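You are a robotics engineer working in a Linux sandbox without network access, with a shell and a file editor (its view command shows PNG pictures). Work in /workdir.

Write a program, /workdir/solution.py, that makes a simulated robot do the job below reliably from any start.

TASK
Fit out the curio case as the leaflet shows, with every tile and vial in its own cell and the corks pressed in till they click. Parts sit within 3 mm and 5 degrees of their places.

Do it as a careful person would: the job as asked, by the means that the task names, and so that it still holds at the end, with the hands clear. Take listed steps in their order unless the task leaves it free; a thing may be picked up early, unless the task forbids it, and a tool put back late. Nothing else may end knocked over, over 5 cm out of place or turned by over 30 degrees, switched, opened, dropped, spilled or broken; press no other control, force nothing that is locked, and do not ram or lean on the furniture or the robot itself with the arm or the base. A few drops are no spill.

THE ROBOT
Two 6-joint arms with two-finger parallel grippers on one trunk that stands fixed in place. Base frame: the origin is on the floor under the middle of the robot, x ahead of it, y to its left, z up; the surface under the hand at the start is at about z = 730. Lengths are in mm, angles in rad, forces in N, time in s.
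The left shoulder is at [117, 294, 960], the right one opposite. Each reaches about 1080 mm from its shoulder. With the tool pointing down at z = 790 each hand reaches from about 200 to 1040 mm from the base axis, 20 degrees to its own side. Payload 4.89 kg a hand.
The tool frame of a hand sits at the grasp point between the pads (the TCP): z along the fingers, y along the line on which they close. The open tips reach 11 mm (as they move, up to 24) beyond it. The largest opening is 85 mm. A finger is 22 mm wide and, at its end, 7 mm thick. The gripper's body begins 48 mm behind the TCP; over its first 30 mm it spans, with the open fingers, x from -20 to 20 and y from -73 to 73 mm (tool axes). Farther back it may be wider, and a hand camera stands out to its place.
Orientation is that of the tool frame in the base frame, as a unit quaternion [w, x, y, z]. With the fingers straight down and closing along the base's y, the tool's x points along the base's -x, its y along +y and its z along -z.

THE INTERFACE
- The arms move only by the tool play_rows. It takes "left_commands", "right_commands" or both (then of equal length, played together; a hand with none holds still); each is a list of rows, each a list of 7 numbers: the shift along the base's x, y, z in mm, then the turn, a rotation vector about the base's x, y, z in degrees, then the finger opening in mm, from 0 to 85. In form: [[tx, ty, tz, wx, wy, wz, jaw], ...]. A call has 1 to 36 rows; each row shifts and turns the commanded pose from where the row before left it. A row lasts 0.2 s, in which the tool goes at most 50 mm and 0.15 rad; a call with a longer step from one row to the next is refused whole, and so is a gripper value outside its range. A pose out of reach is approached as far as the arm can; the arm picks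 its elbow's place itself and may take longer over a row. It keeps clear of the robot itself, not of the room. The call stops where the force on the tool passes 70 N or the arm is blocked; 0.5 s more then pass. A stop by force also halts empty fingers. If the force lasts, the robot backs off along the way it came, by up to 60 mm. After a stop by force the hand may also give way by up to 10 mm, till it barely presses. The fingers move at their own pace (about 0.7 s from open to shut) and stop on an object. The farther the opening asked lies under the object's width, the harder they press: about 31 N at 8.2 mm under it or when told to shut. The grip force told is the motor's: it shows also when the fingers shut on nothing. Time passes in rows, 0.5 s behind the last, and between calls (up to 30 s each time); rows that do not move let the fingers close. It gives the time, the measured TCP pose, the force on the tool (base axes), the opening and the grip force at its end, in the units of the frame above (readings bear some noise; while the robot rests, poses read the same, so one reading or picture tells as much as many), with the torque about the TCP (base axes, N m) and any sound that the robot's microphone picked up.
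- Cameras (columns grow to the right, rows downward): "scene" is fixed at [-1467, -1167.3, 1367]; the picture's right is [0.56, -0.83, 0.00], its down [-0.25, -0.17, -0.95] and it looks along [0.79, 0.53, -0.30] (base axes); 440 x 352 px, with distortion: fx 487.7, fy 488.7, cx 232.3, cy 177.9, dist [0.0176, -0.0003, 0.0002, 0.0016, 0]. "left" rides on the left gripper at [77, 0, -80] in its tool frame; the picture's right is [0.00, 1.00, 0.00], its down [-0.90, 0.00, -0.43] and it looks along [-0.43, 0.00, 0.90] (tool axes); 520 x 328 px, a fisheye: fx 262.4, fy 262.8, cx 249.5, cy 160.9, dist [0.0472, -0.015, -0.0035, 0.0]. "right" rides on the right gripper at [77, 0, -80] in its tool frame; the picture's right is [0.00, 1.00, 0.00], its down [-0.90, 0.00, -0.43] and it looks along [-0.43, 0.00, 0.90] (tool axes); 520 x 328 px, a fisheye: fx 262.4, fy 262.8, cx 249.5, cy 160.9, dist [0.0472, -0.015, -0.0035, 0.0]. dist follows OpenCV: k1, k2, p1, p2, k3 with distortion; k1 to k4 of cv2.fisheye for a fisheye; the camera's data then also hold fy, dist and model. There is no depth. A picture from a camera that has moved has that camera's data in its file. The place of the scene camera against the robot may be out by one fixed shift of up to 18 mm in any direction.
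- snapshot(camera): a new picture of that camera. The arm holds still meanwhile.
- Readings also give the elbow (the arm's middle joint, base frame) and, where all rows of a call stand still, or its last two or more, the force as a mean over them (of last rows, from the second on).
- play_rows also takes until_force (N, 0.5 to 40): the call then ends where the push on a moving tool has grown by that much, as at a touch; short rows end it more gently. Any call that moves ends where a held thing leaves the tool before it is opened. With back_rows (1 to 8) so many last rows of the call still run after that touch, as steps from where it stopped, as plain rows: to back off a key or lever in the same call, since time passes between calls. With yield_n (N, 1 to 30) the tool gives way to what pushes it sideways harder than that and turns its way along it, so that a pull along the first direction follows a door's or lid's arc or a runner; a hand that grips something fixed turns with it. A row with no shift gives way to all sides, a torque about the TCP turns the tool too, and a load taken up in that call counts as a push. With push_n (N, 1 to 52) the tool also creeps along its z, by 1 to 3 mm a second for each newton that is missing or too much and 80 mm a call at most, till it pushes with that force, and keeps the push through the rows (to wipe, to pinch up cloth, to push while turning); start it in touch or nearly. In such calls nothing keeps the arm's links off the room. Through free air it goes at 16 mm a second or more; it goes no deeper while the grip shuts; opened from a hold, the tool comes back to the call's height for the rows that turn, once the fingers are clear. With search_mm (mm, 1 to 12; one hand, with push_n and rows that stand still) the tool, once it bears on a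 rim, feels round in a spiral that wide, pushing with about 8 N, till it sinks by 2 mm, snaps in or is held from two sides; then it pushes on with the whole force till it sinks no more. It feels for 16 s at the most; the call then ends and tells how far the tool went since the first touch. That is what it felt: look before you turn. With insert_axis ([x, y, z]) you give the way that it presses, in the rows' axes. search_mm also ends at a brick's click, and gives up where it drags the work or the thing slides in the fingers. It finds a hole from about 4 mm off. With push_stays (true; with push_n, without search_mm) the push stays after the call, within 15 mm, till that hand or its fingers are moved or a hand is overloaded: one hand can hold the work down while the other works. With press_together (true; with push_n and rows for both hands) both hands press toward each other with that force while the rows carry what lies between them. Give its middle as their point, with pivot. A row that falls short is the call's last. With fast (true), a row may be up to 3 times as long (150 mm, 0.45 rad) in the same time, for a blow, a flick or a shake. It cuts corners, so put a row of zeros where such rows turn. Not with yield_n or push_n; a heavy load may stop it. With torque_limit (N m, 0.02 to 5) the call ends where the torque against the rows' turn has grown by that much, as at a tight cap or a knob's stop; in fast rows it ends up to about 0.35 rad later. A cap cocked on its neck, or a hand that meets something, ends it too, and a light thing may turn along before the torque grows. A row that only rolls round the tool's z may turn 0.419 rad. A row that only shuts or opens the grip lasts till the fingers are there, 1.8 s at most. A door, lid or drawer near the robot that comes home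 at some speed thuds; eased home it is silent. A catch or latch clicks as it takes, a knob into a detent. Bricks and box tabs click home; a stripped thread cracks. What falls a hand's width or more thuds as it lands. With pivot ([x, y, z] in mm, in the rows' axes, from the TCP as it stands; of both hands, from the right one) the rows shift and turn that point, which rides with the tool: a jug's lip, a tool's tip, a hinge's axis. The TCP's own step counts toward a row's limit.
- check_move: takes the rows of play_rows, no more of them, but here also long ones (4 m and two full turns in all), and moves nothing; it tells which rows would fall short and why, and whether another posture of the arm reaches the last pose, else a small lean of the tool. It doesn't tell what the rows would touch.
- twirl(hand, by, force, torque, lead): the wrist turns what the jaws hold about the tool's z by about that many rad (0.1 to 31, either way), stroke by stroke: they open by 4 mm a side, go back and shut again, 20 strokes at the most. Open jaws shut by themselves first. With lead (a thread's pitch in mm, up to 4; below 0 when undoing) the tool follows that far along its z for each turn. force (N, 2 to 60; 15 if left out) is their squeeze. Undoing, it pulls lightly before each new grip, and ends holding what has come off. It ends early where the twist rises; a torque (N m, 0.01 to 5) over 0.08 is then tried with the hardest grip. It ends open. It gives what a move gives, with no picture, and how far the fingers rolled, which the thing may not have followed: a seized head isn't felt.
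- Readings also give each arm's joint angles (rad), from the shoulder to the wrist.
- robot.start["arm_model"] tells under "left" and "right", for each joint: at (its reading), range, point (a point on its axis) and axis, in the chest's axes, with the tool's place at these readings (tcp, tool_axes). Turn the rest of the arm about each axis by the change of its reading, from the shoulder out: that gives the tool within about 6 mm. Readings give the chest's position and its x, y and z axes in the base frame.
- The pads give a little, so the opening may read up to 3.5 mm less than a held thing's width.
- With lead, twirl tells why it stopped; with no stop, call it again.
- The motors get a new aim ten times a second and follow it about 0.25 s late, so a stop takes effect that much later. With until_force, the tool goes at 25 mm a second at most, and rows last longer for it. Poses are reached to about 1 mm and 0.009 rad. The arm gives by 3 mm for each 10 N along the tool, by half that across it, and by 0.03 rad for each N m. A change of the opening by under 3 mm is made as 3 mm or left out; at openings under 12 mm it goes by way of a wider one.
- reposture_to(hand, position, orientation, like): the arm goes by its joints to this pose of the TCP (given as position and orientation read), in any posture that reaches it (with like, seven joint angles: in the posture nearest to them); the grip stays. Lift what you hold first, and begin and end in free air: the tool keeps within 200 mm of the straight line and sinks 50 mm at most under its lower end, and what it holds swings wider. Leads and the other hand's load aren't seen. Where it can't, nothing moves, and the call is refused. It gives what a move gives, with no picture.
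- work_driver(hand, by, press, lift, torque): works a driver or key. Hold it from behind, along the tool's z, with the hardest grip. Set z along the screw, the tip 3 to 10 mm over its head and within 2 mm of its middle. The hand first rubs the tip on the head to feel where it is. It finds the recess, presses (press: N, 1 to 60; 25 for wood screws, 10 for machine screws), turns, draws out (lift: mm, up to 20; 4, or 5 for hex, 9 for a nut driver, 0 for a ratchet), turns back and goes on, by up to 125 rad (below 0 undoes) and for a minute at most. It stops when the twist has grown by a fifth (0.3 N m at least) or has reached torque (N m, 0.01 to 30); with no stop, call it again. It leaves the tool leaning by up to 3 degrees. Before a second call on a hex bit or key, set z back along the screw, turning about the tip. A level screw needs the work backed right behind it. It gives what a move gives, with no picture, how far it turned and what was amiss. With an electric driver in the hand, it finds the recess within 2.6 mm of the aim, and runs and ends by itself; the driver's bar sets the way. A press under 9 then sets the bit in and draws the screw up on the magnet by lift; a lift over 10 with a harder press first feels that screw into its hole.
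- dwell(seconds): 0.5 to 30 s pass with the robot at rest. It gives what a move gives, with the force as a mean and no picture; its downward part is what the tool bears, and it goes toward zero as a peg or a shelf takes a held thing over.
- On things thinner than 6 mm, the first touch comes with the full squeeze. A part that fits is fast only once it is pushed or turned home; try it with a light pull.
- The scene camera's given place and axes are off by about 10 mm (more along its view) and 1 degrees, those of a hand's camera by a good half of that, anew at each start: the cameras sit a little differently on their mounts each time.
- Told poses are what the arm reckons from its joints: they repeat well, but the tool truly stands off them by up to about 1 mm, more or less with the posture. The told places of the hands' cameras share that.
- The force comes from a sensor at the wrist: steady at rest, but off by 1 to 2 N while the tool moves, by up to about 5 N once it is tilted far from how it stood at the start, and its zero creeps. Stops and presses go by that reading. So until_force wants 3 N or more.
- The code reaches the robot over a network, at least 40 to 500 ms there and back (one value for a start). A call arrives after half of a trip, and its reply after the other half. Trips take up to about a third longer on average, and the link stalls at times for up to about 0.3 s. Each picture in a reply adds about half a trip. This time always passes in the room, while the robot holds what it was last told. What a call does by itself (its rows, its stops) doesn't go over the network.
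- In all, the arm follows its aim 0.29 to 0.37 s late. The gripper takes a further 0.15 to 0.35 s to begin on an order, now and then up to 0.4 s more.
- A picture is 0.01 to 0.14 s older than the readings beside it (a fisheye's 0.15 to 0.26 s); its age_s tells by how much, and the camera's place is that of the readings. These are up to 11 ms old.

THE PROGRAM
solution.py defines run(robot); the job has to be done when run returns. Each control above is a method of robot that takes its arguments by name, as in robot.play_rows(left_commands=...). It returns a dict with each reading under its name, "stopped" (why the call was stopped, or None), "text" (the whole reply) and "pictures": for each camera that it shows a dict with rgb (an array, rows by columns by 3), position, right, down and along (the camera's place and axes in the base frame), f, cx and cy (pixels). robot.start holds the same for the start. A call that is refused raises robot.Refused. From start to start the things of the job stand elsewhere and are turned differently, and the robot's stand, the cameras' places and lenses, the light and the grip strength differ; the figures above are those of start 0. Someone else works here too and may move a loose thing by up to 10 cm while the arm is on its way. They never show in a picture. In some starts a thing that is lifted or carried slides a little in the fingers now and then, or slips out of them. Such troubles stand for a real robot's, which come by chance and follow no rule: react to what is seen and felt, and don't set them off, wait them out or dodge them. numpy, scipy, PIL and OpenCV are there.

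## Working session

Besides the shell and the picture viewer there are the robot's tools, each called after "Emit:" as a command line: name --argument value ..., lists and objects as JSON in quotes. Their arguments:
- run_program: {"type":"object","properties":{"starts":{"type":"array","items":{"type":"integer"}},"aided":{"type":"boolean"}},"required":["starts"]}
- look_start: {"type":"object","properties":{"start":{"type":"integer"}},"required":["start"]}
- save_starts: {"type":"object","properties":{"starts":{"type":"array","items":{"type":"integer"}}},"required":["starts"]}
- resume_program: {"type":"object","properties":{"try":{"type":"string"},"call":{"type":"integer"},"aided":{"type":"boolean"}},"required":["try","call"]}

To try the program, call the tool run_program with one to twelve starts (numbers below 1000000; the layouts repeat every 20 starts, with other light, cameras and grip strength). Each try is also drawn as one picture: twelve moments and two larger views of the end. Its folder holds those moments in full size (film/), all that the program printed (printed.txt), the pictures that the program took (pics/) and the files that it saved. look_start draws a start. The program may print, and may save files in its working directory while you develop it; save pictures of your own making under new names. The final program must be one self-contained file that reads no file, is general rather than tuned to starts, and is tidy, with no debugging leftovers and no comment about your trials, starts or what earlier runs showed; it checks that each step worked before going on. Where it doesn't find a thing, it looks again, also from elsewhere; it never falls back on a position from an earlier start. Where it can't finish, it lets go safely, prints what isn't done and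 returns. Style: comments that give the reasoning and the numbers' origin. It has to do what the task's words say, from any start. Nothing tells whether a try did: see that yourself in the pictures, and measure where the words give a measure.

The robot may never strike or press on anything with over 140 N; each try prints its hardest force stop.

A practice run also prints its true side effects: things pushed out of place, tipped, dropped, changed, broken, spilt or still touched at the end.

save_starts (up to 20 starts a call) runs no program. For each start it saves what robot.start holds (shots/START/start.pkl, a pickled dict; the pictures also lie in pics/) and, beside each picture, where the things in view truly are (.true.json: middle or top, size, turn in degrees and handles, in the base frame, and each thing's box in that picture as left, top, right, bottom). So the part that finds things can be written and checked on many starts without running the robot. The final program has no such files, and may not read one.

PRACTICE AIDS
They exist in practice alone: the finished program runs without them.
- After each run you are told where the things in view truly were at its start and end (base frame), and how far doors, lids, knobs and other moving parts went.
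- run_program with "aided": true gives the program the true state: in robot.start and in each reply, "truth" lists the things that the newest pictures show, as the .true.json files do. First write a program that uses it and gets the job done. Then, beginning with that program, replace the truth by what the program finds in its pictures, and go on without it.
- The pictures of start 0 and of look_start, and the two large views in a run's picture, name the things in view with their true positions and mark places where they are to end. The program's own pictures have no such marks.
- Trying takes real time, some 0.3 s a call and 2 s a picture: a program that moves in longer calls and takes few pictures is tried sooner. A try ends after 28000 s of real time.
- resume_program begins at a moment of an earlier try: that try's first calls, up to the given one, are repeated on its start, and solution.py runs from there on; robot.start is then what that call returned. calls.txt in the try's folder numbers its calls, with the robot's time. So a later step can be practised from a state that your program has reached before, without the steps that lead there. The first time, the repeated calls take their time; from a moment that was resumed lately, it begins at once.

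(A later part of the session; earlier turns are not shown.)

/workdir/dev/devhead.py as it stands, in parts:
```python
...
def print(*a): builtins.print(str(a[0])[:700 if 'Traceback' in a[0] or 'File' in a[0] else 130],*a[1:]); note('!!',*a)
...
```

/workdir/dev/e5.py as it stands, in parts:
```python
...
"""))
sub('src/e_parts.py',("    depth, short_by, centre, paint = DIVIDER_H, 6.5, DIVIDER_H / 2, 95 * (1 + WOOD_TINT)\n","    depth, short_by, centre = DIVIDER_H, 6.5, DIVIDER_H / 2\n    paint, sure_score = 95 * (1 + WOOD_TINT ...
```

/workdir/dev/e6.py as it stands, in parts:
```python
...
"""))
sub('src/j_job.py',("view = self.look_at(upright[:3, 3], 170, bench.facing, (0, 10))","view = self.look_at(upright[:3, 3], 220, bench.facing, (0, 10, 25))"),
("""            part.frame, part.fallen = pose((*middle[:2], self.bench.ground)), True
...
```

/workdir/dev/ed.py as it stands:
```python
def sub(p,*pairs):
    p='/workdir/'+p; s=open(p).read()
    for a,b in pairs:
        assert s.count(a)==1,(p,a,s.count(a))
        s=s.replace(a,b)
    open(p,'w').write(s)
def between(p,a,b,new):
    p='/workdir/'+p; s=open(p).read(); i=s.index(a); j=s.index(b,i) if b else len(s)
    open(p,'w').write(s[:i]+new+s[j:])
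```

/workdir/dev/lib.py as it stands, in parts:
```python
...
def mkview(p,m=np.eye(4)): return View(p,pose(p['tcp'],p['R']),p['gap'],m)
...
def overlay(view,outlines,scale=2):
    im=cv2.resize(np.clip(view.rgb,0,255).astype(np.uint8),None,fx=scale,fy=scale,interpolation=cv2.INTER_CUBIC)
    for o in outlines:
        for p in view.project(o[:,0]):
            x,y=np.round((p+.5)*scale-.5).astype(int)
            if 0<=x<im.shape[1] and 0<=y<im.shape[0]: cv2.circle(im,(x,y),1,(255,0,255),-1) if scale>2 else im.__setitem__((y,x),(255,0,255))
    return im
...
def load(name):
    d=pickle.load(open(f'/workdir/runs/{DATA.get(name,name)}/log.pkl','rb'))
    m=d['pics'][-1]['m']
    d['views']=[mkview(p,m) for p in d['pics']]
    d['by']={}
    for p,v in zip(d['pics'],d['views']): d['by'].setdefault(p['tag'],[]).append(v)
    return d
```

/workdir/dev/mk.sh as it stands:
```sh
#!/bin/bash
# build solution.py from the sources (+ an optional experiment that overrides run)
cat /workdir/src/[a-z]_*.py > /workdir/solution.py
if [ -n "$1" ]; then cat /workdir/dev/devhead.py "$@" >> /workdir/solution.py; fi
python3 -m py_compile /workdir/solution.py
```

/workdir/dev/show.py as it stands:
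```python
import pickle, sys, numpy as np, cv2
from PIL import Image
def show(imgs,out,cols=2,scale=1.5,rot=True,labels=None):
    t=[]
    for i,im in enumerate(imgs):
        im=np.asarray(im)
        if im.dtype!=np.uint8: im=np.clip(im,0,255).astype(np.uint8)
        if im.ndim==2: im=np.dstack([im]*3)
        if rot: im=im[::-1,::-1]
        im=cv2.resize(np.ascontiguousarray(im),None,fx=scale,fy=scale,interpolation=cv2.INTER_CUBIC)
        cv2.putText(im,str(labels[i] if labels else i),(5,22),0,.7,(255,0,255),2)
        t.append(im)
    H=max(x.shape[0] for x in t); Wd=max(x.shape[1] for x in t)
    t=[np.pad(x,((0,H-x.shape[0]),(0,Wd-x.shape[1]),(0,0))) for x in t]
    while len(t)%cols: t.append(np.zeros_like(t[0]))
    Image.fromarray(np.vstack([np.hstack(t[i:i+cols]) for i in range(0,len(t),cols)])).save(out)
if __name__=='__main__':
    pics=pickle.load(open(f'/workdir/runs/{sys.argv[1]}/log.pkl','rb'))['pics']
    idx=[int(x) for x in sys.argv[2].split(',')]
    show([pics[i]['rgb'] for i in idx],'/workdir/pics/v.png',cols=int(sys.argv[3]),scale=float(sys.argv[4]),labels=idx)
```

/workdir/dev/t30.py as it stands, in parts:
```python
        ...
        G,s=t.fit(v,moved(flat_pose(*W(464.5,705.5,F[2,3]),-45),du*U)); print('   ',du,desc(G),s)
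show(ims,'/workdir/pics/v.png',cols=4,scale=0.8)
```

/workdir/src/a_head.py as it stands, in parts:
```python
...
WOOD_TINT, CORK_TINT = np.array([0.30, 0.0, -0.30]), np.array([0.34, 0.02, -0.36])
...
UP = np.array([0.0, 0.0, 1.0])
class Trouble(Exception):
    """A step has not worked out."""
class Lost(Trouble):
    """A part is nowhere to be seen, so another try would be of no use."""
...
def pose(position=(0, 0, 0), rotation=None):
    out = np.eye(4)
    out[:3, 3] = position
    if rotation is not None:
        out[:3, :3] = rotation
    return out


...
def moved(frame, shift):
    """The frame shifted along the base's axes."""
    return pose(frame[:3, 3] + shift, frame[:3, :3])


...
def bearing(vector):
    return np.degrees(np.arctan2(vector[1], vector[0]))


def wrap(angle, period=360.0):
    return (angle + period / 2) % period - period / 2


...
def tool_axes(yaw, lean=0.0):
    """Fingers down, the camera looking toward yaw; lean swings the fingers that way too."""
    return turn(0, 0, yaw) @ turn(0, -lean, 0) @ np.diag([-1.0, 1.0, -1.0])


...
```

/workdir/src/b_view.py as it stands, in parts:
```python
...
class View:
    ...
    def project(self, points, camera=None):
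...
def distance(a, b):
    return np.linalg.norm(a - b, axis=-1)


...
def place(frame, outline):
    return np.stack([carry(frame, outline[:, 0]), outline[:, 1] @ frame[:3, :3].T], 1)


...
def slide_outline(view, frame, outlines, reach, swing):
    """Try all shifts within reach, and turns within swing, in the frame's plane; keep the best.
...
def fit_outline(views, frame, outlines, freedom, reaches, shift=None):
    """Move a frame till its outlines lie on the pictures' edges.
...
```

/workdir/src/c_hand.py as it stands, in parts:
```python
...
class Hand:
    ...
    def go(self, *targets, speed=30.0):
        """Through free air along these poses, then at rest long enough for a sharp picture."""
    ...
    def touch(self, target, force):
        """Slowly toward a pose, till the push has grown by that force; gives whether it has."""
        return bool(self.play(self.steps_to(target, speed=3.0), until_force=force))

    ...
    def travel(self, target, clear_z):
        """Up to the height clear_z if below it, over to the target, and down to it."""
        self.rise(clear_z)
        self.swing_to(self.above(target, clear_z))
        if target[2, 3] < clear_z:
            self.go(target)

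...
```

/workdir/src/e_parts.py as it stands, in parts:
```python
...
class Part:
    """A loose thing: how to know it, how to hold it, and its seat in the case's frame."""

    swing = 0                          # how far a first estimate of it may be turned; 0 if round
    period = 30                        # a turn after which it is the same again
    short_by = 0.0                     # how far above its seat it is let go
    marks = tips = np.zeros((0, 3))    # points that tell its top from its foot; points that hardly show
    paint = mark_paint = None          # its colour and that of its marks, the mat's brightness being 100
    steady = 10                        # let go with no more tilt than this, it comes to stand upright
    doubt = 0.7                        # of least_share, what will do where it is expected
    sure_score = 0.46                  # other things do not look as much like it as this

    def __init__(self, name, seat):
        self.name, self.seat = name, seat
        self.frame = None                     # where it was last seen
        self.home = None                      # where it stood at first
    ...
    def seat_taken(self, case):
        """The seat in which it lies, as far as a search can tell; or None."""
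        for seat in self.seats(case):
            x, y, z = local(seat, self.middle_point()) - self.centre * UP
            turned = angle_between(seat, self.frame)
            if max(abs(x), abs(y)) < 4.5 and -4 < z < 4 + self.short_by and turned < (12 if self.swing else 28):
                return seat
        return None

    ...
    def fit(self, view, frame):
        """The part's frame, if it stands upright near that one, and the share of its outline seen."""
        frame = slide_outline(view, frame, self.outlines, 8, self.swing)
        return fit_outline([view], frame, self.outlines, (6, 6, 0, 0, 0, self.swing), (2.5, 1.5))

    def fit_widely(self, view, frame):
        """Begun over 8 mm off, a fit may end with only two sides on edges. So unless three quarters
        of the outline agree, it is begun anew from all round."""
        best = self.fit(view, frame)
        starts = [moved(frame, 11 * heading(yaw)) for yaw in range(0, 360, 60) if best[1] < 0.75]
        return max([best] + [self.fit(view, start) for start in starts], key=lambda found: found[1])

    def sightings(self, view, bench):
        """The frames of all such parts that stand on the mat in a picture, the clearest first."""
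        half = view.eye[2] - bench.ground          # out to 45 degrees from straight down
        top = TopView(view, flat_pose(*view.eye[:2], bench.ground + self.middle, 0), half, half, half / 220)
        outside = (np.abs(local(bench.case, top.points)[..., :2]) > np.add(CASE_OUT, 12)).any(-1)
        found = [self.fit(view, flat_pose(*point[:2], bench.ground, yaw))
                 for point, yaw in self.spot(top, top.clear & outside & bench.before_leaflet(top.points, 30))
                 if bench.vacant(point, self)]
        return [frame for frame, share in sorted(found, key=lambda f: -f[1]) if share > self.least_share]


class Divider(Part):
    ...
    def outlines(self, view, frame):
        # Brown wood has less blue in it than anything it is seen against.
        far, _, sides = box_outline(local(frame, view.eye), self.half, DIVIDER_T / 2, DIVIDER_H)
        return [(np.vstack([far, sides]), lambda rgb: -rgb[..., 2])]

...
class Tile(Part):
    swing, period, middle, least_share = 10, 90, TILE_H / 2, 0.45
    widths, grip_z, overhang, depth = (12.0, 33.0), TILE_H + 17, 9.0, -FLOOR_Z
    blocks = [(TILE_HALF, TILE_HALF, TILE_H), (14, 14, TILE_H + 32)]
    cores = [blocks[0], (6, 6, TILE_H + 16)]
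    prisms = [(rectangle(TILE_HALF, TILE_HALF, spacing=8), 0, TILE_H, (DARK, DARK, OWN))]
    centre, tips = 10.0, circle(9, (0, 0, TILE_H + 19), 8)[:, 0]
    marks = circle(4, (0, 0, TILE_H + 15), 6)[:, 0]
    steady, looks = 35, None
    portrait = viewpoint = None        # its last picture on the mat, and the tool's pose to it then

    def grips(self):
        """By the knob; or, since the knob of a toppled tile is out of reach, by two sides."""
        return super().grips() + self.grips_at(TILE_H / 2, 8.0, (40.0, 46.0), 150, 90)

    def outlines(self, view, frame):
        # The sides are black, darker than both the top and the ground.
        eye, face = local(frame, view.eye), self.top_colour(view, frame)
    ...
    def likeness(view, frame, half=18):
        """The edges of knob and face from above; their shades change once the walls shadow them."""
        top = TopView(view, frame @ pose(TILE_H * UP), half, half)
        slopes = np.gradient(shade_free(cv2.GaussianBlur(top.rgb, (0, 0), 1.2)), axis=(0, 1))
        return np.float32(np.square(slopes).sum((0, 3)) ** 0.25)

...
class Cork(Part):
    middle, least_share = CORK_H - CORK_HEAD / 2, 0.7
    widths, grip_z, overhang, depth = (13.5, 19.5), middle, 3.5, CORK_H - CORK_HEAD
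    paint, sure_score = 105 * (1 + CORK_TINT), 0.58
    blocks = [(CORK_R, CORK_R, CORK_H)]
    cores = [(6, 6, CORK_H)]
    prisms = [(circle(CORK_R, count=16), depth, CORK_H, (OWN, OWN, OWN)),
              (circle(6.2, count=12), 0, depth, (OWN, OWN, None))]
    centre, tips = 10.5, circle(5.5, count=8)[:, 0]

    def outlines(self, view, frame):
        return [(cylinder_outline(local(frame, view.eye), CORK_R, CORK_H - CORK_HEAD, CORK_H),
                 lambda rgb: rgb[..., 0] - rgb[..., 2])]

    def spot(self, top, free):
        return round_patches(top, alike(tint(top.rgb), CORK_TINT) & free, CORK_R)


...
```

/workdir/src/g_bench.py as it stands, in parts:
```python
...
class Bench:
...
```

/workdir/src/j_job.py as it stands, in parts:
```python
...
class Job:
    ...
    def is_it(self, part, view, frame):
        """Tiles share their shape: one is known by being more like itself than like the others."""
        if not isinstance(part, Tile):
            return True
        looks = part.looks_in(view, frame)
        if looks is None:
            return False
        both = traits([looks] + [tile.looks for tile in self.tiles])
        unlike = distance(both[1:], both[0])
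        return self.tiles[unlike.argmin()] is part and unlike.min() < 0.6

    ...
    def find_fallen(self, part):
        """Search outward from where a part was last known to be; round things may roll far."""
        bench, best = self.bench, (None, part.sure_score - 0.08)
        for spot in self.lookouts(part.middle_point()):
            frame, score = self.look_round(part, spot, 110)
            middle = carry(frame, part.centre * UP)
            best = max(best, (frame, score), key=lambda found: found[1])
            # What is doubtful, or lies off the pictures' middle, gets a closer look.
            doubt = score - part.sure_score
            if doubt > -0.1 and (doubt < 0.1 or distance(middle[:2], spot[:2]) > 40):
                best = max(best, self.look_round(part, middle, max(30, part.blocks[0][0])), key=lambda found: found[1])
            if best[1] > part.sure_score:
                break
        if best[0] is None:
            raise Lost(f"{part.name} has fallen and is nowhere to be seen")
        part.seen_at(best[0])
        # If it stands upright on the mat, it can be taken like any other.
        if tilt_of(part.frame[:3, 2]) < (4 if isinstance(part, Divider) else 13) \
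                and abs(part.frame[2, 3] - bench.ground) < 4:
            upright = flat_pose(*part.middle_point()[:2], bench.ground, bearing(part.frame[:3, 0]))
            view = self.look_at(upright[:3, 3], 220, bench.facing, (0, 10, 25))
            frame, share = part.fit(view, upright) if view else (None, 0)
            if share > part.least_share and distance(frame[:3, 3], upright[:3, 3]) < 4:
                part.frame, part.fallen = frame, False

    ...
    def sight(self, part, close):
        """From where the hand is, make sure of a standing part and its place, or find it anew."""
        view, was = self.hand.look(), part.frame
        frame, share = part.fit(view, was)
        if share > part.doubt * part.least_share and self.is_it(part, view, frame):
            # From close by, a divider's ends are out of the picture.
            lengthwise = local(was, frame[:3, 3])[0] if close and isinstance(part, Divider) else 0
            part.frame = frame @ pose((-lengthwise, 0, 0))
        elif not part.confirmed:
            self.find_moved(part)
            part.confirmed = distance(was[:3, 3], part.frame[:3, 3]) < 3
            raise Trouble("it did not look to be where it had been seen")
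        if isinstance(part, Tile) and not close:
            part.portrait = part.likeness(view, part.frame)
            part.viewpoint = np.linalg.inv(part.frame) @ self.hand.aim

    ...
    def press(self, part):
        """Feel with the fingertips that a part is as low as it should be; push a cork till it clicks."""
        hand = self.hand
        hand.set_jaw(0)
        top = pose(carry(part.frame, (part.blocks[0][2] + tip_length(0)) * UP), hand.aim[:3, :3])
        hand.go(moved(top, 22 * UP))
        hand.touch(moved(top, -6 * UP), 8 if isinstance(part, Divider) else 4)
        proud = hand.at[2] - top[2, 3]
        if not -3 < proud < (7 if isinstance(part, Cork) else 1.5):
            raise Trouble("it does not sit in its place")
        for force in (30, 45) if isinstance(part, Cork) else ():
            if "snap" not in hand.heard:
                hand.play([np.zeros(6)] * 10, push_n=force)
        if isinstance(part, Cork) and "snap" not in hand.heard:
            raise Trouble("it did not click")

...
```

```bash
cd /workdir; grep -n "== the tile for row 2, column 2" -A16 runs/032_start33/trace.txt | cut -c1-170 | head -70; echo; grep -n "== the tile for row 2, column 1" -A14 runs/032_start28/trace.txt | cut -c1-170 | head -50
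```

```text
165:== the tile for row 2, column 2
166-   grip cost 0 w33+12 lean 30>30 cam -129>-135 set [458.74 705.07 740.37] yaw -44.60 tilt 0.00 1.3s
167-   look 41 sight
168-   fit [633.92 782.6  740.37] yaw -31.94 tilt 0.00 share 0.18
169-   look 42 survey
170-   look 43 survey
171-!! the tile for row 2, column 2: it did not look to be where it had been seen
172-    601.5 r let_go       uvz[544.26 739.28 926.6 ] gap 84.8 F[ 0.2 -0.1  0.6]   
173:== the tile for row 2, column 2
174-   grip cost 0 w33+12 lean 30>30 cam -129>-135 set [458.74 705.07 740.37] yaw -44.60 tilt 0.00 1.3s
175-   look 44 sight
176-   fit [624.97 790.01 740.37] yaw -40.03 tilt 0.00 share 0.59
177-   look 45 sight
178-   fit [624.73 790.04 740.37] yaw -39.66 tilt 0.00 share 0.70
179-    614.9 r grasp        uvz[617.45 790.4  783.6 ] gap 44.9 F[ 0.9 -1.1  0.5] until=5  
180-    617.5 r grasp        uvz[617.45 790.4  784.  ] gap 25.7 F[ 0.8 -1.3  1. ]   
181-    629.6 r set_down     uvz[452.05 705.34 783.9 ] gap 25.7 F[ 0.1 -0.5  1.5] until=4 HIT 
182-    632.2 r release      uvz[452.05 705.34 783.9 ] gap 34.3 F[ 0.2 -0.6  0.8]   
183:== the tile for row 2, column 2
184-   grip cost 0 w33+12 lean 0>0 cam 45>45 put [310.11 804.89 744.37] yaw -44.60 tilt 0.00 0.7s
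185-   look 46 sight
186-   fit [459.46 705.53 740.37] yaw -44.21 tilt 0.00 share 0.74
187-   look 47 sight
188-   fit [460.17 705.52 740.37] yaw -44.34 tilt 0.00 share 0.90
189-    653.2 r grasp        uvz[458.98 706.19 787.1 ] gap 45.2 F[-0.5 -0.4  0.9] until=5  
190-    656.0 r grasp        uvz[459.12 706.33 787.4 ] gap 25.7 F[-1.  -0.6  0.8]   
191-   look 48 insert
192-    666.5 r seat_tile    uvz[309.01 805.25 833.5 ] gap 25.7 F[-0.8 -1.  -0.3]   
193-    669.2 r seat_tile    uvz[309.01 804.4  810.  ] gap 25.7 F[-0.6 -0.6 -0.2] until=4 HIT 
194-    670.6 r seat_tile    uvz[308.16 805.96 815.7 ] gap 25.7 F[-0.7 -0.8 -1. ]   
195-    672.0 r seat_tile    uvz[309.71 806.1  815.7 ] gap 25.7 F[-0.6 -0.7 -0.3]   
196-    673.5 r seat_tile    uvz[309.92 806.31 810.6 ] gap 25.7 F[ 0.2 -0.5 -0.1] until=4 HIT 
197-    674.9 r seat_tile    uvz[309.92 806.46 815.9 ] gap 25.7 F[-0.7 -0.3  0. ]   
198-    676.2 r seat_tile    uvz[308.51 803.77 815.4 ] gap 25.7 F[-0.7  0.1 -0.5]   
199-    677.8 r seat_tile    uvz[308.3  803.98 810.2 ] gap 25.7 F[0.3 0.1 0.5] until=4 HIT 
--
223:== the tile for row 2, column 2
224-   look 49 look_round
225-   look 50 look_round
226-   look 51 look_round
227-   look 52 look_round
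228-   look 53 look_round
229-   located [457.47 706.32 740.23] yaw 36.43 tilt 1.05 mid [457.36 706.18 750.23] score 0.66
230-   look 54 find_fallen
231-   fit [457.77 705.56 740.37] yaw -55.67 tilt 0.00 share 0.72
232-   grip cost 0 w33+12 lean 0>0 cam 34>45 put [310.11 804.89 744.37] yaw -44.60 tilt 0.00 0.7s
233-   look 55 sight
234-   fit [457.8  705.52 740.37] yaw -55.85 tilt 0.00 share 0.89
235-   look 56 sight
236-   fit [457.88 705.15 740.37] yaw -55.60 tilt 0.00 share 0.79
237-    798.1 r grasp        uvz[457.36 705.41 786.4 ] gap 44.9 F[ 0.3 -0.6  0.3] until=5  
238-    800.9 r grasp        uvz[457.57 705.34 786.9 ] gap 25.7 F[-0.1 -0.7  1.7]   
239-   look 57 insert

188:== the tile for row 2, column 1
189-   grip cost 0 w33+12 lean 0>0 cam 42>45 put [361.12 804.81 744.17] yaw 44.89 tilt 0.00 0.7s
190-   look 47 sight
191-   fit [546.21 704.49 740.17] yaw 41.80 tilt 0.00 share 0.91
192-   look 48 sight
193-   fit [546.24 704.72 740.17] yaw 41.73 tilt 0.00 share 0.94
194-    627.9 r grasp        uvz[546.31 705.13 786.5 ] gap 45.3 F[ 0.4  0.7 -0.2] until=5  
195-    630.7 r grasp        uvz[546.31 705.13 786.5 ] gap 0.0 F[ 0.5  0.7 -0.2]   
196-    633.1 r release      uvz[546.31 705.13 786.5 ] gap 8.1 F[ 0.4  0.7 -0.2]   
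197-!! the tile for row 2, column 1: the fingers did not shut on it
198-    635.6 r let_go       uvz[546.17 705.27 815.7 ] gap 8.1 F[-0.4 -0.1  0. ]   
199:== the tile for row 2, column 1
200-   look 49 look_round
201-   look 50 look_round
202-   look 51 look_round
203-   look 52 look_round
204-   look 53 look_round
205-   located [604.99 735.88 742.21] yaw -143.37 tilt 5.75 mid [605.41 734.97 752.16] score 0.71
206-   look 54 look_round
207-   look 55 look_round
208-   located [606.35 734.57 742.86] yaw 126.14 tilt 6.95 mid [605.26 734.06 752.79] score 0.75
209-   look 56 find_fallen
210-   fit [604.71 735.15 740.17] yaw 36.81 tilt 0.00 share 0.75
211-   grip cost 0 w33+12 lean 20>20 cam -143>-135 put [361.12 804.81 744.17] yaw 44.89 tilt 0.00 1.0s
212-   look 57 sight
213-   fit [605.47 735.39 740.17] yaw 36.95 tilt 0.00 share 0.86
```

```bash
cd /workdir/dev; cat > t34.py <<'EOF'
from lib import *
for run in sys.argv[1:]:
    d=load(run); P=d['pics']; ims=[]; out=[]
    for i,p in enumerate(P):
        if p['tag']=='insert' and p['kind']=='Tile':
            v=d['views'][i]; t=Tile('t',np.eye(4)); held=v.tool@p['held']
            seen,share=fit_outline([v],slide_outline(v,held,t.outlines,4,12),t.outlines,(1,1,3,0,0,12),(2,1.2))
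            out.append(f"{i}:{p['part'][-11:].replace(', column ','')[-2:]} {wrap(bearing(seen[:3,0])-bearing(held[:3,0])):.0f}/{share:.2f}")
            if 'row 2, column 2' in p['part']:
                for fr in (held,seen):
                    im=overlay(v,[place(fr,o) for o,_ in t.outlines(v,fr)],4); c=(v.project(fr[:3,3])*4).astype(int)
                    ims.append(im[max(0,c[1]-200):c[1]+300,c[0]-280:c[0]+280])
    print(run,' '.join(out))
show(ims,'/workdir/pics/v.png',cols=4,scale=0.75)
EOF
OMP_NUM_THREADS=1 python3 t34.py 032_start28 032_start29 032_start30 032_start31 032_start32 032_start34 032_start33
```

```text
032_start28 31:14 -0/0.58 35:13 0/0.87 39:23 -1/0.64 45:22 0/0.67 59:21 -0/0.71 63:34 -0/0.79 67:33 0/0.53 73:32 0/0.68 77:31 -0/0.80
032_start29 32:14 -0/0.86 36:13 -0/0.82 40:23 0/0.63 46:22 0/0.73 50:21 -1/0.66 54:34 -0/0.76 58:33 -0/0.66 64:32 0/0.70 68:31 0/0.78
032_start30 32:14 0/0.65 36:13 -1/0.69 40:23 -1/0.73 46:22 1/0.62 50:21 0/0.83 54:34 -1/0.76 58:33 0/0.52 64:32 -1/0.73 68:31 -0/0.66
032_start31 31:14 0/0.62 35:13 -1/0.67 39:23 0/0.66 45:22 0/0.63 49:21 0/0.69 53:34 -0/0.72 57:33 0/0.48 63:32 0/0.67 67:31 -3/0.51
032_start32 31:14 0/0.61 35:13 1/0.81 39:23 -1/0.67 45:22 -0/0.52 49:21 -1/0.74 53:34 -0/0.72 57:33 0/0.56 63:32 -0/0.75 67:31 0/0.74
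032_start34 31:14 -0/0.59 35:13 -0/0.66 39:23 -0/0.62 45:22 -0/0.65 49:21 0/0.67 53:34 -0/0.71 57:33 -0/0.52 63:32 0/0.66 67:31 -1/0.64
032_start33 31:14 1/0.62 35:13 -0/0.67 39:23 -0/0.83 48:22 -0/0.74 57:22 1/0.63 61:21 0/0.65 65:34 -0/0.59 69:33 -0/0.55 75:32 0/0.67 79:31 -0/0.65
```

View /workdir/pics/v.png

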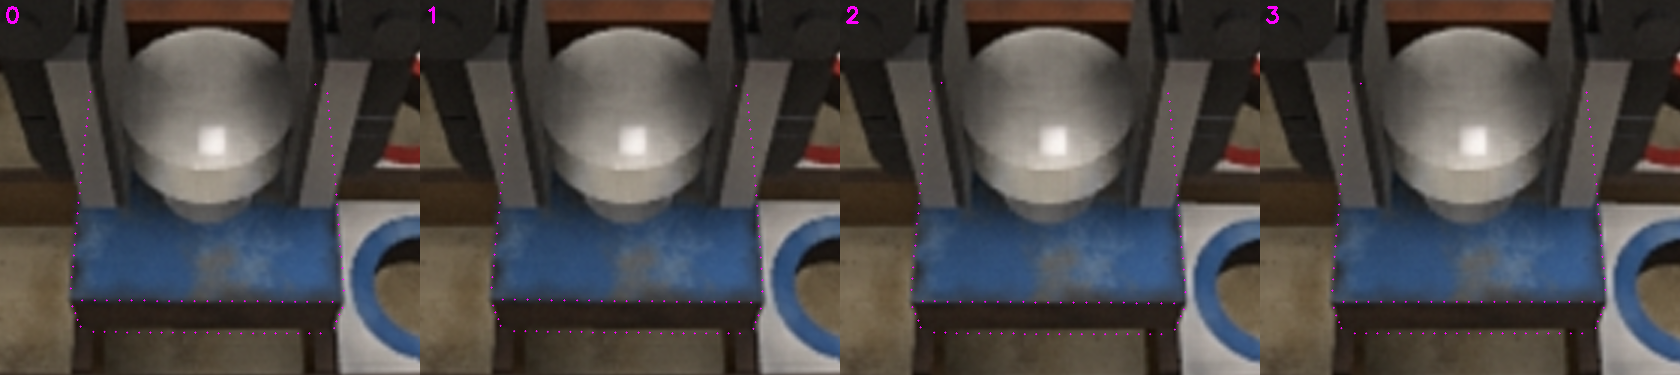

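```bash
cd /workdir; sed -n 191,248p runs/032_start33/trace.txt | cut -c1-170
```

```text
   look 48 insert
    666.5 r seat_tile    uvz[309.01 805.25 833.5 ] gap 25.7 F[-0.8 -1.  -0.3]   
    669.2 r seat_tile    uvz[309.01 804.4  810.  ] gap 25.7 F[-0.6 -0.6 -0.2] until=4 HIT 
    670.6 r seat_tile    uvz[308.16 805.96 815.7 ] gap 25.7 F[-0.7 -0.8 -1. ]   
    672.0 r seat_tile    uvz[309.71 806.1  815.7 ] gap 25.7 F[-0.6 -0.7 -0.3]   
    673.5 r seat_tile    uvz[309.92 806.31 810.6 ] gap 25.7 F[ 0.2 -0.5 -0.1] until=4 HIT 
    674.9 r seat_tile    uvz[309.92 806.46 815.9 ] gap 25.7 F[-0.7 -0.3  0. ]   
    676.2 r seat_tile    uvz[308.51 803.77 815.4 ] gap 25.7 F[-0.7  0.1 -0.5]   
    677.8 r seat_tile    uvz[308.3  803.98 810.2 ] gap 25.7 F[0.3 0.1 0.5] until=4 HIT 
    679.2 r seat_tile    uvz[307.38 803.49 815.2 ] gap 25.7 F[-0.6 -1.1 -0.2]   
    680.5 r seat_tile    uvz[307.45 805.68 816.1 ] gap 25.7 F[-0.2 -1.3 -0.1]   
    682.1 r seat_tile    uvz[307.52 805.75 811.2 ] gap 25.7 F[-0.8 -1.   1.2] until=4 HIT 
    683.4 r seat_tile    uvz[307.38 806.03 815.3 ] gap 25.7 F[-0.2 -0.7  0. ]   
    684.8 r seat_tile    uvz[310.07 804.33 815.  ] gap 25.7 F[-1.  -0.7 -0.7]   
    686.3 r seat_tile    uvz[309.78 803.77 810.3 ] gap 25.7 F[-0.4  0.4  1.3] until=4 HIT 
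    687.6 r seat_tile    uvz[310.77 803.34 815.2 ] gap 25.7 F[-0.5 -0.8 -0.2]   
    689.0 r seat_tile    uvz[309.08 806.88 815.1 ] gap 25.7 F[-0.7 -0.9  0.2]   
    690.5 r seat_tile    uvz[309.22 806.88 810.8 ] gap 25.7 F[-1.1 -0.4  0.9] until=4 HIT 
    691.9 r seat_tile    uvz[309.22 807.02 815.6 ] gap 25.7 F[-0.7 -0.5 -0.6]   
    693.2 r seat_tile    uvz[308.58 803.41 815.2 ] gap 25.7 F[-0.8  0.1 -0.3]   
    694.7 r seat_tile    uvz[309.08 803.2  810.5 ] gap 25.7 F[-0.9 -0.4  1.9] until=4 HIT 
    696.2 r seat_tile    uvz[308.72 802.99 814.7 ] gap 25.7 F[-0.8 -0.6 -0.4]   
    697.6 r seat_tile    uvz[309.85 804.69 815.9 ] gap 25.7 F[-0.7 -0.5 -0.4]   
    699.0 r seat_tile    uvz[310.14 804.69 810.8 ] gap 25.7 F[-0.5 -0.9  0.7] until=4 HIT 
    700.4 r seat_tile    uvz[311.34 805.04 815.6 ] gap 25.7 F[-0.7 -0.5  0. ]   
    701.8 r seat_tile    uvz[306.81 804.62 815.5 ] gap 25.7 F[-0.1 -0.  -0.1]   
    703.2 r seat_tile    uvz[306.81 804.76 810.3 ] gap 25.7 F[-0.4  0.   1.1] until=4 HIT 
    704.5 r seat_tile    uvz[307.52 805.47 815.4 ] gap 25.7 F[-1.3 -1.  -0.4]   
!! the tile for row 2, column 2: it did not go into its cell
    705.7 r let_go       uvz[307.52 805.47 815.4 ] gap 25.7 F[-1.5 -1.  -0.5]   
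    719.0 r set_down     uvz[457.07 705.41 790.4 ] gap 25.1 F[-0.4 -0.2  1.6] until=4 HIT 
    721.4 r release      uvz[457.14 705.48 790.4 ] gap 33.3 F[-0.3  0.2  1.2]   
== the tile for row 2, column 2
   look 49 look_round
   look 50 look_round
   look 51 look_round
   look 52 look_round
   look 53 look_round
   located [457.47 706.32 740.23] yaw 36.43 tilt 1.05 mid [457.36 706.18 750.23] score 0.66
   look 54 find_fallen
   fit [457.77 705.56 740.37] yaw -55.67 tilt 0.00 share 0.72
   grip cost 0 w33+12 lean 0>0 cam 34>45 put [310.11 804.89 744.37] yaw -44.60 tilt 0.00 0.7s
   look 55 sight
   fit [457.8  705.52 740.37] yaw -55.85 tilt 0.00 share 0.89
   look 56 sight
   fit [457.88 705.15 740.37] yaw -55.60 tilt 0.00 share 0.79
    798.1 r grasp        uvz[457.36 705.41 786.4 ] gap 44.9 F[ 0.3 -0.6  0.3] until=5  
    800.9 r grasp        uvz[457.57 705.34 786.9 ] gap 25.7 F[-0.1 -0.7  1.7]   
   look 57 insert
    811.3 r seat_tile    uvz[310.21 804.76 832.7 ] gap 25.7 F[-0.6 -0.7  0.2]   
    815.2 r seat_tile    uvz[309.71 804.69 790.8 ] gap 25.7 F[-0.1 -0.1  1.3] until=4 HIT 
    817.6 r release      uvz[309.71 804.69 790.8 ] gap 34.3 F[-0.2 -0.3  0.5]   
   look 58 lies_in_cell
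== the tile for row 2, column 1
   grip cost 0 w33+12 lean 0>0 cam 42>45 put [360.11 804.55 744.37] yaw 45.40 tilt 0.00 0.7s
   look 59 sight
   fit [545.08 704.84 740.37] yaw 42.22 tilt 0.00 share 1.00
   look 60 sight
```

```bash
cd /workdir/dev; cat > /tmp/e.py <<'EOF'
from ed import *
sub('src/e_parts.py',("""        return [frame for frame, share in sorted(found, key=lambda f: -f[1]) if share > self.least_share]
""","""        found = [self.fit_widely(view, frame) for frame, share in found if share > self.least_share]
        return [frame for frame, _ in sorted(found, key=lambda f: -f[1])]
"""),("""    short_by = 0.0                     # how far above its seat it is let go
""","""    short_by = 0.0                     # how far above its seat it is let go
    proud = (-3.0, 1.5)                # how far above its first block's top it may be felt, once seated
"""),("""    steady, looks = 35, None
""","""    steady, looks, proud = 35, None, (16.0, 35.0)      # the knobs are 19 to 32 high
"""),("""    paint, sure_score = 105 * (1 + CORK_TINT), 0.58
""","""    paint, sure_score, proud = 105 * (1 + CORK_TINT), 0.58, (-3.0, 7.0)
"""),("and -4 < z < 4 + self.short_by","and -4.5 < z < 4 + self.short_by"))
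sub('src/j_job.py',("""        frame, share = part.fit(view, was)
        if share > part.doubt""","""        frame, share = part.fit_widely(view, was)
        if share > part.doubt"""),
("""            part.frame = frame @ pose((-lengthwise, 0, 0))
""","""            part.frame = frame @ pose((-lengthwise, 0, 0))
            if close and distance(was[:3, 3], part.frame[:3, 3]) > 3:
                raise Trouble("two looks at it did not agree")
"""),
("""        if best[0] is None:
            raise Lost(f"{part.name} has fallen and is nowhere to be seen")
""","""        if best[0] is None:
            # If it was last at its seat, the walls may hide it there; a touch will tell.
            if part.pressed or part.seat_taken(bench.case) is None:
                raise Lost(f"{part.name} has fallen and is nowhere to be seen")
            return
"""),
("""        hand.go(moved(top, 22 * UP))
        hand.touch(moved(top, -6 * UP), 8 if isinstance(part, Divider) else 4)
        proud = hand.at[2] - top[2, 3]
        if not -3 < proud < (7 if isinstance(part, Cork) else 1.5):
""","""        least, most = part.proud
        hand.go(moved(top, (most + 20) * UP))
        hand.touch(moved(top, (least - 3) * UP), 8 if isinstance(part, Divider) else 4)
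        if not least < hand.at[2] - top[2, 3] < most:
"""),
("""        if not isinstance(part, Tile):
            yaw = facing_ + (wrap(bearing(part.frame[:3, 0]) - facing_, 180) if part.swing else 0)
            self.hand.travel(pose((*part.frame[:2, 3], self.clear_z), tool_axes(yaw)), self.clear_z)
            self.press(part)
        part.done = True
""","""        yaw = facing_ + (wrap(bearing(part.frame[:3, 0]) - facing_, 180) if isinstance(part, Divider) else 0)
        self.hand.travel(pose((*part.frame[:2, 3], self.clear_z), tool_axes(yaw)), self.clear_z)
        self.press(part)
        part.done = True
"""))
EOF
PYTHONPATH=. python3 /tmp/e.py
cat > t35.py <<'EOF'
from lib import *
truth=np.array([(940,-56),(948,-290),(884,-113),(1001,-116),(827,-169),(944,-173),(1061,-176),(888,-229),(1004,-233)])
for run in sys.argv[1:]:
    d=load(run); b=d['bench']; B=Bench(b['case'],b['facing']); B.leaflet=b['leaflet']; B.fixtures=b['fixtures']
    t=Tile('t',np.eye(4))
    for v in d['by']['survey'][:5]:
        t0=time.process_time(); S=t.sightings(v,B)
        if S: print(run,[round(float(distance(truth,f[:2,3]).min()),1) for f in S],f'{time.process_time()-t0:.1f}s')
EOF
OMP_NUM_THREADS=1 python3 t35.py 032_start35 032_start33 031_start22 031_start24 027_start21 026_start11 028_start16
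```

```text
032_start35 [0.8] 0.5s
032_start35 [1.2, 1.2, 1.3, 0.8] 0.6s
032_start35 [1.4, 2.2, 1.7, 2.2, 2.1, 2.2, 1.7, 1.9, 1.7] 0.8s
032_start33 [2.9] 0.4s
032_start33 [2.6, 2.7, 2.4, 1.2, 2.0] 0.6s
032_start33 [1.8, 0.5, 1.1, 1.0, 1.1, 2.2, 2.0, 0.9, 1.0] 1.3s
032_start33 [1.0] 0.2s
031_start22 [0.8, 1.2, 1.8, 1.4, 0.3] 1.0s
031_start22 [1.1, 0.1, 0.9, 1.3, 0.9, 0.8, 1.7, 0.9, 0.5] 1.8s
031_start24 [1.7] 0.7s
031_start24 [0.6, 1.2, 0.2, 1.3, 1.0] 1.0s
031_start24 [1.4, 0.5, 1.1, 0.7, 0.7, 1.2, 0.9, 0.3, 2.3] 2.0s
031_start24 [1.8, 0.8, 1.2, 1.6, 1.1, 2.5, 2.6, 0.8, 1.1] 1.3s
027_start21 [4.4] 0.4s
027_start21 [3.7, 1.8, 3.8, 3.4, 3.0, 496.4] 1.0s
027_start21 [1.6, 1.9, 0.6, 1.8, 0.5, 0.7, 1.1, 1.2, 2.1] 1.2s
026_start11 [4.4, 4.6, 1.9, 2.9] 0.6s
026_start11 [2.3, 1.3, 3.0, 1.6, 2.5, 1.7, 1.6, 2.9, 2.0] 1.5s
026_start11 [29.2] 0.5s
028_start16 [5.3, 4.7, 3.0, 4.6, 388.3] 0.8s
028_start16 [2.5, 1.8, 0.5, 1.2, 0.8, 1.1, 1.8, 1.9, 2.1] 1.6s
```

```bash
cd /workdir/dev; cat > x7.py <<'EOF'
_ap=Tile.as_portrayed
def ap(self,view,frame): return _ap(self,view,frame) and 'row 2, column 2' not in self.name
Tile.as_portrayed=ap
EOF
./mk.sh x7.py
```

```text
(no output)
```

Emit:
run_program --starts '[35,33]'

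```text
start 35: the program ran to its end; ended at 10083 s after 4011 calls; force stops 0; side effects: none; picture: runs/033_start35/film.png
truly, at the start (base frame, mm): short divider middle [554.0, -521.0, 751.0], turned -135.0 degrees; short divider middle [580.0, -547.0, 751.0], turned -135.0 degrees; short divider middle [606.0, -573.0, 751.0], turned -135.0 degrees; long divider middle [632.0, -599.0, 751.0], turned -135.0 degrees; long divider middle [659.0, -626.0, 751.0], turned -135.0 degrees; cream reel tile middle [940.0, -56.0, 762.0], turned -128.0 degrees; red die tile middle [948.0, -290.0, 758.0], turned -133.0 degrees; black cog tile middle [884.0, -113.0, 758.0], turned -138.0 degrees; blue knob tile middle [1001.0, -116.0, 762.0], turned -130.0 degrees; yellow marble tile middle [827.0, -169.0, 762.0], turned -135.0 degrees; purple thimble tile middle [944.0, -173.0, 760.0], turned -140.0 degrees; green acorn tile middle [1061.0, -176.0, 764.0], turned -132.0 degrees; orange compass tile middle [888.0, -229.0, 757.0], turned -137.0 degrees; teal bead tile middle [1004.0, -233.0, 761.0], turned -129.0 degrees; red pigment vial middle [523.0, -452.0, 767.0], turned -135.0 degrees; blue pigment vial middle [481.0, -495.0, 767.0], turned -135.0 degrees
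truly, at the end (base frame, mm): short divider middle [735.0, -402.0, 755.0], turned 135.0 degrees; short divider middle [806.0, -332.0, 755.0], turned 135.0 degrees; short divider middle [770.0, -367.0, 755.0], turned 135.0 degrees; long divider middle [753.0, -350.0, 755.0], turned -135.0 degrees; long divider middle [788.0, -385.0, 755.0], turned -135.0 degrees; cream reel tile middle [788.0, -421.0, 766.0], turned -135.0 degrees; red die tile middle [754.0, -456.0, 762.0], turned -135.0 degrees; black cog tile middle [884.0, -113.0, 758.0], turned -138.0 degrees; blue knob tile middle [788.0, -350.0, 766.0], turned -136.0 degrees; yellow marble tile middle [753.0, -385.0, 766.0], turned -133.0 degrees; purple thimble tile middle [944.0, -173.0, 760.0], turned -140.0 degrees; green acorn tile middle [1061.0, -176.0, 764.0], turned -132.0 degrees; orange compass tile middle [887.0, -229.0, 757.0], turned -137.0 degrees; teal bead tile middle [1004.0, -233.0, 761.0], turned -129.0 degrees; red pigment vial middle [523.0, -452.0, 767.0], turned -135.0 degrees; blue pigment vial middle [481.0, -495.0, 767.0], turned -135.0 degrees
the tile for row 2, column 2: it does not look to lie flat in its cell
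the tile for row 2, column 2: there is no way to get at it
the tile for row 2, column 2: there is no way to get at it
the tile for row 2, column 2: there is no way to get at it
the tile for row 2, column 2: there is no way to get at it
the tile for row 2, column 2: there is no way to get at it
the tile for row 2, column 2: there is no way to get at it
the tile for row 2, column 2: there is no way to get at it
the tile for row 2, column 2: there is no way to get at it
the tile for row 2, column 2: there is no way to get at it
the tile for row 2, column 2: there is no way to get at it
the tile for row 2, column 2: there is no way to get at it
the tile for row 2, column 2: there is no way to get at it
the tile for row 2, column 2: there is no way to get at it
the tile for row 2, column 2: there is no way to get at it
Stopped: the tile for row 2, column 2 could not be put in. Not done: the tile for row 2, column 2, the tile for row 2, column 1, t

start 33: the program ran to its end; ended at 1388 s after 586 calls; force stops 0; side effects: none; picture: runs/033_start33/film.png
truly, at the start (base frame, mm): short divider middle [554.0, -521.0, 751.0], turned -135.0 degrees; short divider middle [580.0, -547.0, 751.0], turned -135.0 degrees; short divider middle [606.0, -573.0, 751.0], turned -135.0 degrees; long divider middle [632.0, -599.0, 751.0], turned -135.0 degrees; long divider middle [659.0, -626.0, 751.0], turned -135.0 degrees; cream reel tile middle [940.0, -56.0, 762.0], turned -128.0 degrees; red die tile middle [948.0, -290.0, 758.0], turned -133.0 degrees; black cog tile middle [884.0, -113.0, 758.0], turned -138.0 degrees; blue knob tile middle [1001.0, -116.0, 762.0], turned -130.0 degrees; yellow marble tile middle [827.0, -169.0, 762.0], turned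 -135.0 degrees; purple thimble tile middle [944.0, -173.0, 760.0], turned -140.0 degrees; green acorn tile middle [1061.0, -176.0, 764.0], turned -132.0 degrees; orange compass tile middle [888.0, -229.0, 757.0], turned -137.0 degrees; teal bead tile middle [1004.0, -233.0, 761.0], turned -129.0 degrees; red pigment vial middle [523.0, -452.0, 767.0], turned -135.0 degrees; blue pigment vial middle [481.0, -495.0, 767.0], turned -135.0 degrees
truly, at the end (base frame, mm): short divider middle [736.0, -402.0, 755.0], turned 135.0 degrees; short divider middle [806.0, -331.0, 755.0], turned 135.0 degrees; short divider middle [771.0, -367.0, 755.0], turned 135.0 degrees; long divider middle [789.0, -385.0, 755.0], turned -135.0 degrees; long divider middle [753.0, -350.0, 755.0], turned -135.0 degrees; cream reel tile middle [789.0, -421.0, 766.0], turned -135.0 degrees; red die tile middle [754.0, -454.0, 762.0], turned -135.0 degrees; black cog tile middle [884.0, -113.0, 758.0], turned -138.0 degrees; blue knob tile middle [789.0, -349.0, 766.0], turned -135.0 degrees; yellow marble tile middle [754.0, -385.0, 766.0], turned -135.0 degrees; purple thimble tile middle [944.0, -173.0, 760.0], turned -140.0 degrees; green acorn tile middle [1061.0, -176.0, 764.0], turned -132.0 degrees; orange compass tile middle [887.0, -229.0, 757.0], turned -137.0 degrees; teal bead tile middle [1004.0, -233.0, 761.0], turned -129.0 degrees; red pigment vial middle [523.0, -452.0, 767.0], turned -135.0 degrees; blue pigment vial middle [481.0, -495.0, 767.0], turned -135.0 degrees
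the tile for row 2, column 2: it does not look to lie flat in its cell
the tile for row 2, column 2: there is no way to get at it
the tile for row 2, column 2: there is no way to get at it
the tile for row 2, column 2: there is no way to get at it
the tile for row 2, column 2: there is no way to get at it
the tile for row 2, column 2: there is no way to get at it
the tile for row 2, column 2: there is no way to get at it
the tile for row 2, column 2: there is no way to get at it
the tile for row 2, column 2: there is no way to get at it
the tile for row 2, column 2: there is no way to get at it
the tile for row 2, column 2: there is no way to get at it
the tile for row 2, column 2: there is no way to get at it
the tile for row 2, column 2: there is no way to get at it
the tile for row 2, column 2: there is no way to get at it
the tile for row 2, column 2: there is no way to get at it
Stopped: the tile for row 2, column 2 could not be put in. Not done: the tile for row 2, column 2, the tile for row 2, column 1, t
```

```bash
cd /workdir; for r in 033_start35 033_start33; do grep -n "does not look" -A130 runs/$r/trace.txt | grep -v "look_round" | cut -c1-150 | head -24; done; rm -rf runs/033_start35/pics
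```

```text
267:!! the tile for row 2, column 2: it does not look to lie flat in its cell
268-    684.6 r let_go       uvz[309.29 805.11 865.  ] gap 34.4 F[-0.  -0.5  0.3]   
269-== the tile for row 2, column 2
270-   look 47 lies_in_cell
276-   located [311.28 773.22 790.16] yaw -145.95 tilt 99.92 mid [311.12 783.07 788.44] score 0.41
282-   located [313.17 770.58 786.38] yaw 41.90 tilt 91.06 mid [312.79 780.57 786.2 ] score 0.40
288-   located [304.47 772.92 791.29] yaw 55.83 tilt 99.94 mid [304.62 782.77 789.56] score 0.38
294-   located [310.55 769.26 785.67] yaw -138.56 tilt 92.56 mid [310.41 779.24 785.22] score 0.36
300-   located [293.47 826.65 786.24] yaw 176.94 tilt 104.64 mid [301.31 820.98 783.71] score 0.33
306-   located [ 237.25 1027.08  764.43] yaw -53.73 tilt 103.28 mid [ 246.47 1030.19  762.14] score 0.42
312-   located [ 242.48 1037.1   755.06] yaw 94.32 tilt 86.12 mid [ 252.45 1037.49  755.73] score 0.44
318-   located [339.84 824.18 789.91] yaw 103.59 tilt 88.94 mid [331.25 819.06 790.1 ] score 0.32
324-   located [509.22 697.55 772.79] yaw 130.72 tilt 67.51 mid [518.46 697.55 776.61] score 0.22
330-   located [ 434.63 1072.46  759.47] yaw -4.10 tilt 129.68 mid [ 437.48 1065.31  753.08] score 0.47
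332-   located [309.61 805.4  744.07] yaw -44.76 tilt 0.00 mid [309.61 805.4  754.07] score 0.00
333-!! the tile for row 2, column 2: there is no way to get at it
334-   1233.2 r let_go       uvz[ 437.98 1021.2   844.7 ] gap 84.8 F[-0.5 -0.4 -0.2]   
335-== the tile for row 2, column 2
337-   located [ 434.63 1072.46  759.47] yaw 61.49 tilt 129.68 mid [ 437.48 1065.31  753.08] score 0.00
343-   located [ 429.68 1070.54  759.21] yaw 0.31 tilt 128.35 mid [ 432.93 1063.4   753.01] score 0.45
345-   located [ 434.63 1072.46  759.47] yaw 61.49 tilt 129.68 mid [ 437.48 1065.31  753.08] score 0.00
351-   located [ 241.1  1027.64  764.71] yaw -97.02 tilt 112.23 mid [ 249.19 1032.13  760.93] score 0.44
357-   located [ 241.53 1040.53  755.98] yaw -49.19 tilt 87.41 mid [ 251.5  1041.21  756.43] score 0.41
360-   located [525.3  739.48 765.78] yaw -120.25 tilt 70.70 mid [520.46 731.38 769.09] score 0.33
252:!! the tile for row 2, column 2: it does not look to lie flat in its cell
253-    665.3 r let_go       uvz[310.77 805.04 865.7 ] gap 34.3 F[-0.5 -0.9 -0.4]   
254-== the tile for row 2, column 2
255-   look 47 lies_in_cell
261-   located [317.19 827.51 786.59] yaw -78.87 tilt 99.51 mid [316.83 817.65 784.94] score 0.37
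267-   located [334.7  809.76 785.97] yaw -43.21 tilt 97.23 mid [324.78 810.11 784.71] score 0.38
273-   located [313.16 831.24 784.14] yaw -135.14 tilt 89.73 mid [313.18 821.24 784.19] score 0.34
279-   located [339.61 804.12 789.42] yaw -41.74 tilt 107.34 mid [330.07 804.38 786.44] score 0.34
285-   located [250.39 987.71 765.1 ] yaw 136.71 tilt 102.65 mid [249.86 997.45 762.91] score 0.47
291-   located [ 262.17 1002.73  751.32] yaw -112.65 tilt 85.61 mid [ 272.08 1001.66  752.08] score 0.41
292-!! the tile for row 2, column 2: there is no way to get at it
293-    984.6 r let_go       uvz[268.77 997.8  856.7 ] gap 86.1 F[-0.1 -1.6  2.7]   
294-== the tile for row 2, column 2
300-   located [ 260.91 1008.77  756.89] yaw 141.76 tilt 86.05 mid [ 270.82 1007.62  757.58] score 0.42
306-   located [248.82 999.66 764.82] yaw 130.56 tilt 116.90 mid [ 249.06 1008.58  760.29] score 0.48
307-!! the tile for row 2, column 2: there is no way to get at it
308-   1091.9 r let_go       uvz[ 261.35 1004.23  861.3 ] gap 85.1 F[ 0.1 -0.6  1.9]   
309-== the tile for row 2, column 2
315-   located [ 261.22 1026.16  763.36] yaw 0.03 tilt 90.81 mid [ 268.72 1019.55  763.21] score 0.44
318-   located [ 264.15 1028.08  762.09] yaw -40.04 tilt 87.71 mid [ 274.13 1027.71  762.49] score 0.67
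319-!! the tile for row 2, column 2: there is no way to get at it
320-   1170.1 r let_go       uvz[268.91 992.71 852.9 ] gap 85.1 F[ 0.1 -0.1  0.3]   
321-== the tile for row 2, column 2
324-   located [ 251.37 1016.99  766.94] yaw 127.42 tilt 93.36 mid [ 261.35 1017.19  766.35] score 0.66
```

```bash
cd /workdir/dev; cat > t36.py <<'EOF'
from lib import *
rows=[]
for f in sorted(glob.glob('/workdir/runs/0[23]*/log.pkl')):
    run=f.split('/')[3]
    if run<'026' or run.startswith('033_start35'): continue
    P=pickle.load(open(f,'rb'))['pics']
    for i in range(3,len(P)):
        if [P[i-k]['tag'] for k in (3,2,1,0)]==['sight','sight','insert','lies_in_cell']:
            m=P[i]['m']; a=mkview(P[i-3],m); b=mkview(P[i],m)
            por=Tile.likeness(a,P[i-2]['frame'])
            match=cv2.matchTemplate(Tile.likeness(b,P[i]['frame'],28),por,cv2.TM_CCOEFF_NORMED)
            sh=np.subtract(np.unravel_index(match.argmax(),match.shape),10)
            rows.append((match.max(),np.abs(sh).max(),run,i,P[i]['part'][-15:]))
A=np.array([r[:2] for r in rows]); print(len(A),np.percentile(A[:,0],[0,1,5,25,50]),np.bincount(A[:,1].astype(int)))
for r in sorted(rows)[:14]: print(r)
print([r for r in rows if r[1]>2])
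EOF
OMP_NUM_THREADS=1 python3 t36.py; grep -n "does not look" -A40 ../runs/026_start10/trace.txt | grep -v look_round | cut -c1-150 | head -20
```

```text
241 [0.67 0.71 0.76 0.9  0.93] [ 62 169   9   0   0   1]
(np.float32(0.6663071), np.int64(1), '028_start11', 80, 'row 3, column 1')
(np.float32(0.67646056), np.int64(0), '031_start26', 71, 'row 3, column 1')
(np.float32(0.70438975), np.int64(1), '032_start28', 78, 'row 3, column 1')
(np.float32(0.70909864), np.int64(1), '027_start16', 65, 'row 3, column 2')
(np.float32(0.7172579), np.int64(1), '032_start32', 68, 'row 3, column 1')
(np.float32(0.7259437), np.int64(0), '027_start20', 64, 'row 3, column 1')
(np.float32(0.7430268), np.int64(1), '030_start9', 110, 'row 3, column 1')
(np.float32(0.7461389), np.int64(1), '027_start18', 77, 'row 3, column 1')
(np.float32(0.74696195), np.int64(1), '031_start24', 73, 'row 3, column 1')
(np.float32(0.7548888), np.int64(0), '031_start24', 38, 'row 1, column 3')
(np.float32(0.7561625), np.int64(1), '027_start21', 70, 'row 3, column 1')
(np.float32(0.7587172), np.int64(1), '028_start19', 36, 'row 1, column 3')
(np.float32(0.75918484), np.int64(1), '028_start16', 36, 'row 1, column 3')
(np.float32(0.7594442), np.int64(0), '032_start30', 37, 'row 1, column 3')
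[(np.float32(0.8676034), np.int64(5), '032_start35', 54, 'row 2, column 3')]
147:!! the tile for row 1, column 3: it does not look to lie flat in its cell
148-    515.1 r let_go       uvz[228.47 855.1  861.  ] gap 31.8 F[-1.   1.5 -0.4]   
149-== the tile for row 1, column 3
155-   located [250.93 856.3  756.01] yaw 136.06 tilt 32.07 mid [256.24 856.5  764.48] score 0.47
161-   located [251.58 856.11 755.63] yaw -43.09 tilt 30.71 mid [256.68 856.36 764.23] score 0.47
162-   grip cost 0 w(12.0, 33.0) lean 32>0 cam -133>-15 goal [ 37.66 905.21 741.27] yaw 74.87 tilt 0.00 0.5s
163-    629.2 r grasp        uvz[274.71 857.93 795.7 ] gap 45.1 F[ 1.2 -1.8  0.1] until=5  
164-    632.1 r grasp        uvz[274.78 857.44 795.7 ] gap 24.1 F[ 0.7 -2.4  1.6]   
165-    644.9 r set_down     uvz[ 38.04 905.8  803.2 ] gap 24.1 F[-0.1  0.2  0.5] until=4 HIT 
166-    647.5 r release      uvz[ 38.04 905.8  803.2 ] gap 32.6 F[-0.3  0.2 -0.1]   
167-== the tile for row 1, column 3
173-   located [ 31.06 890.82 742.85] yaw 71.56 tilt 2.19 mid [ 30.81 891.11 752.85] score 0.78
174-   look 52 find_fallen
175-   fit [ 30.67 891.54 741.27] yaw 72.47 tilt 0.00 share 0.77
176-   grip cost 0 w(12.0, 33.0) lean 0>0 cam 72>-45 goal [259.27 855.59 745.27] yaw -45.13 tilt 0.00 0.0s
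177-   look 53 sight
178-   fit [ 30.63 891.11 741.27] yaw 72.57 tilt 0.00 share 0.88
179-   look 54 sight
180-   fit [ 31.   891.11 741.27] yaw 72.50 tilt 0.00 share 0.68
181-    720.7 r grasp        uvz[ 30.83 891.38 787.  ] gap 45.1 F[0.4 0.4 0.3] until=5  
```

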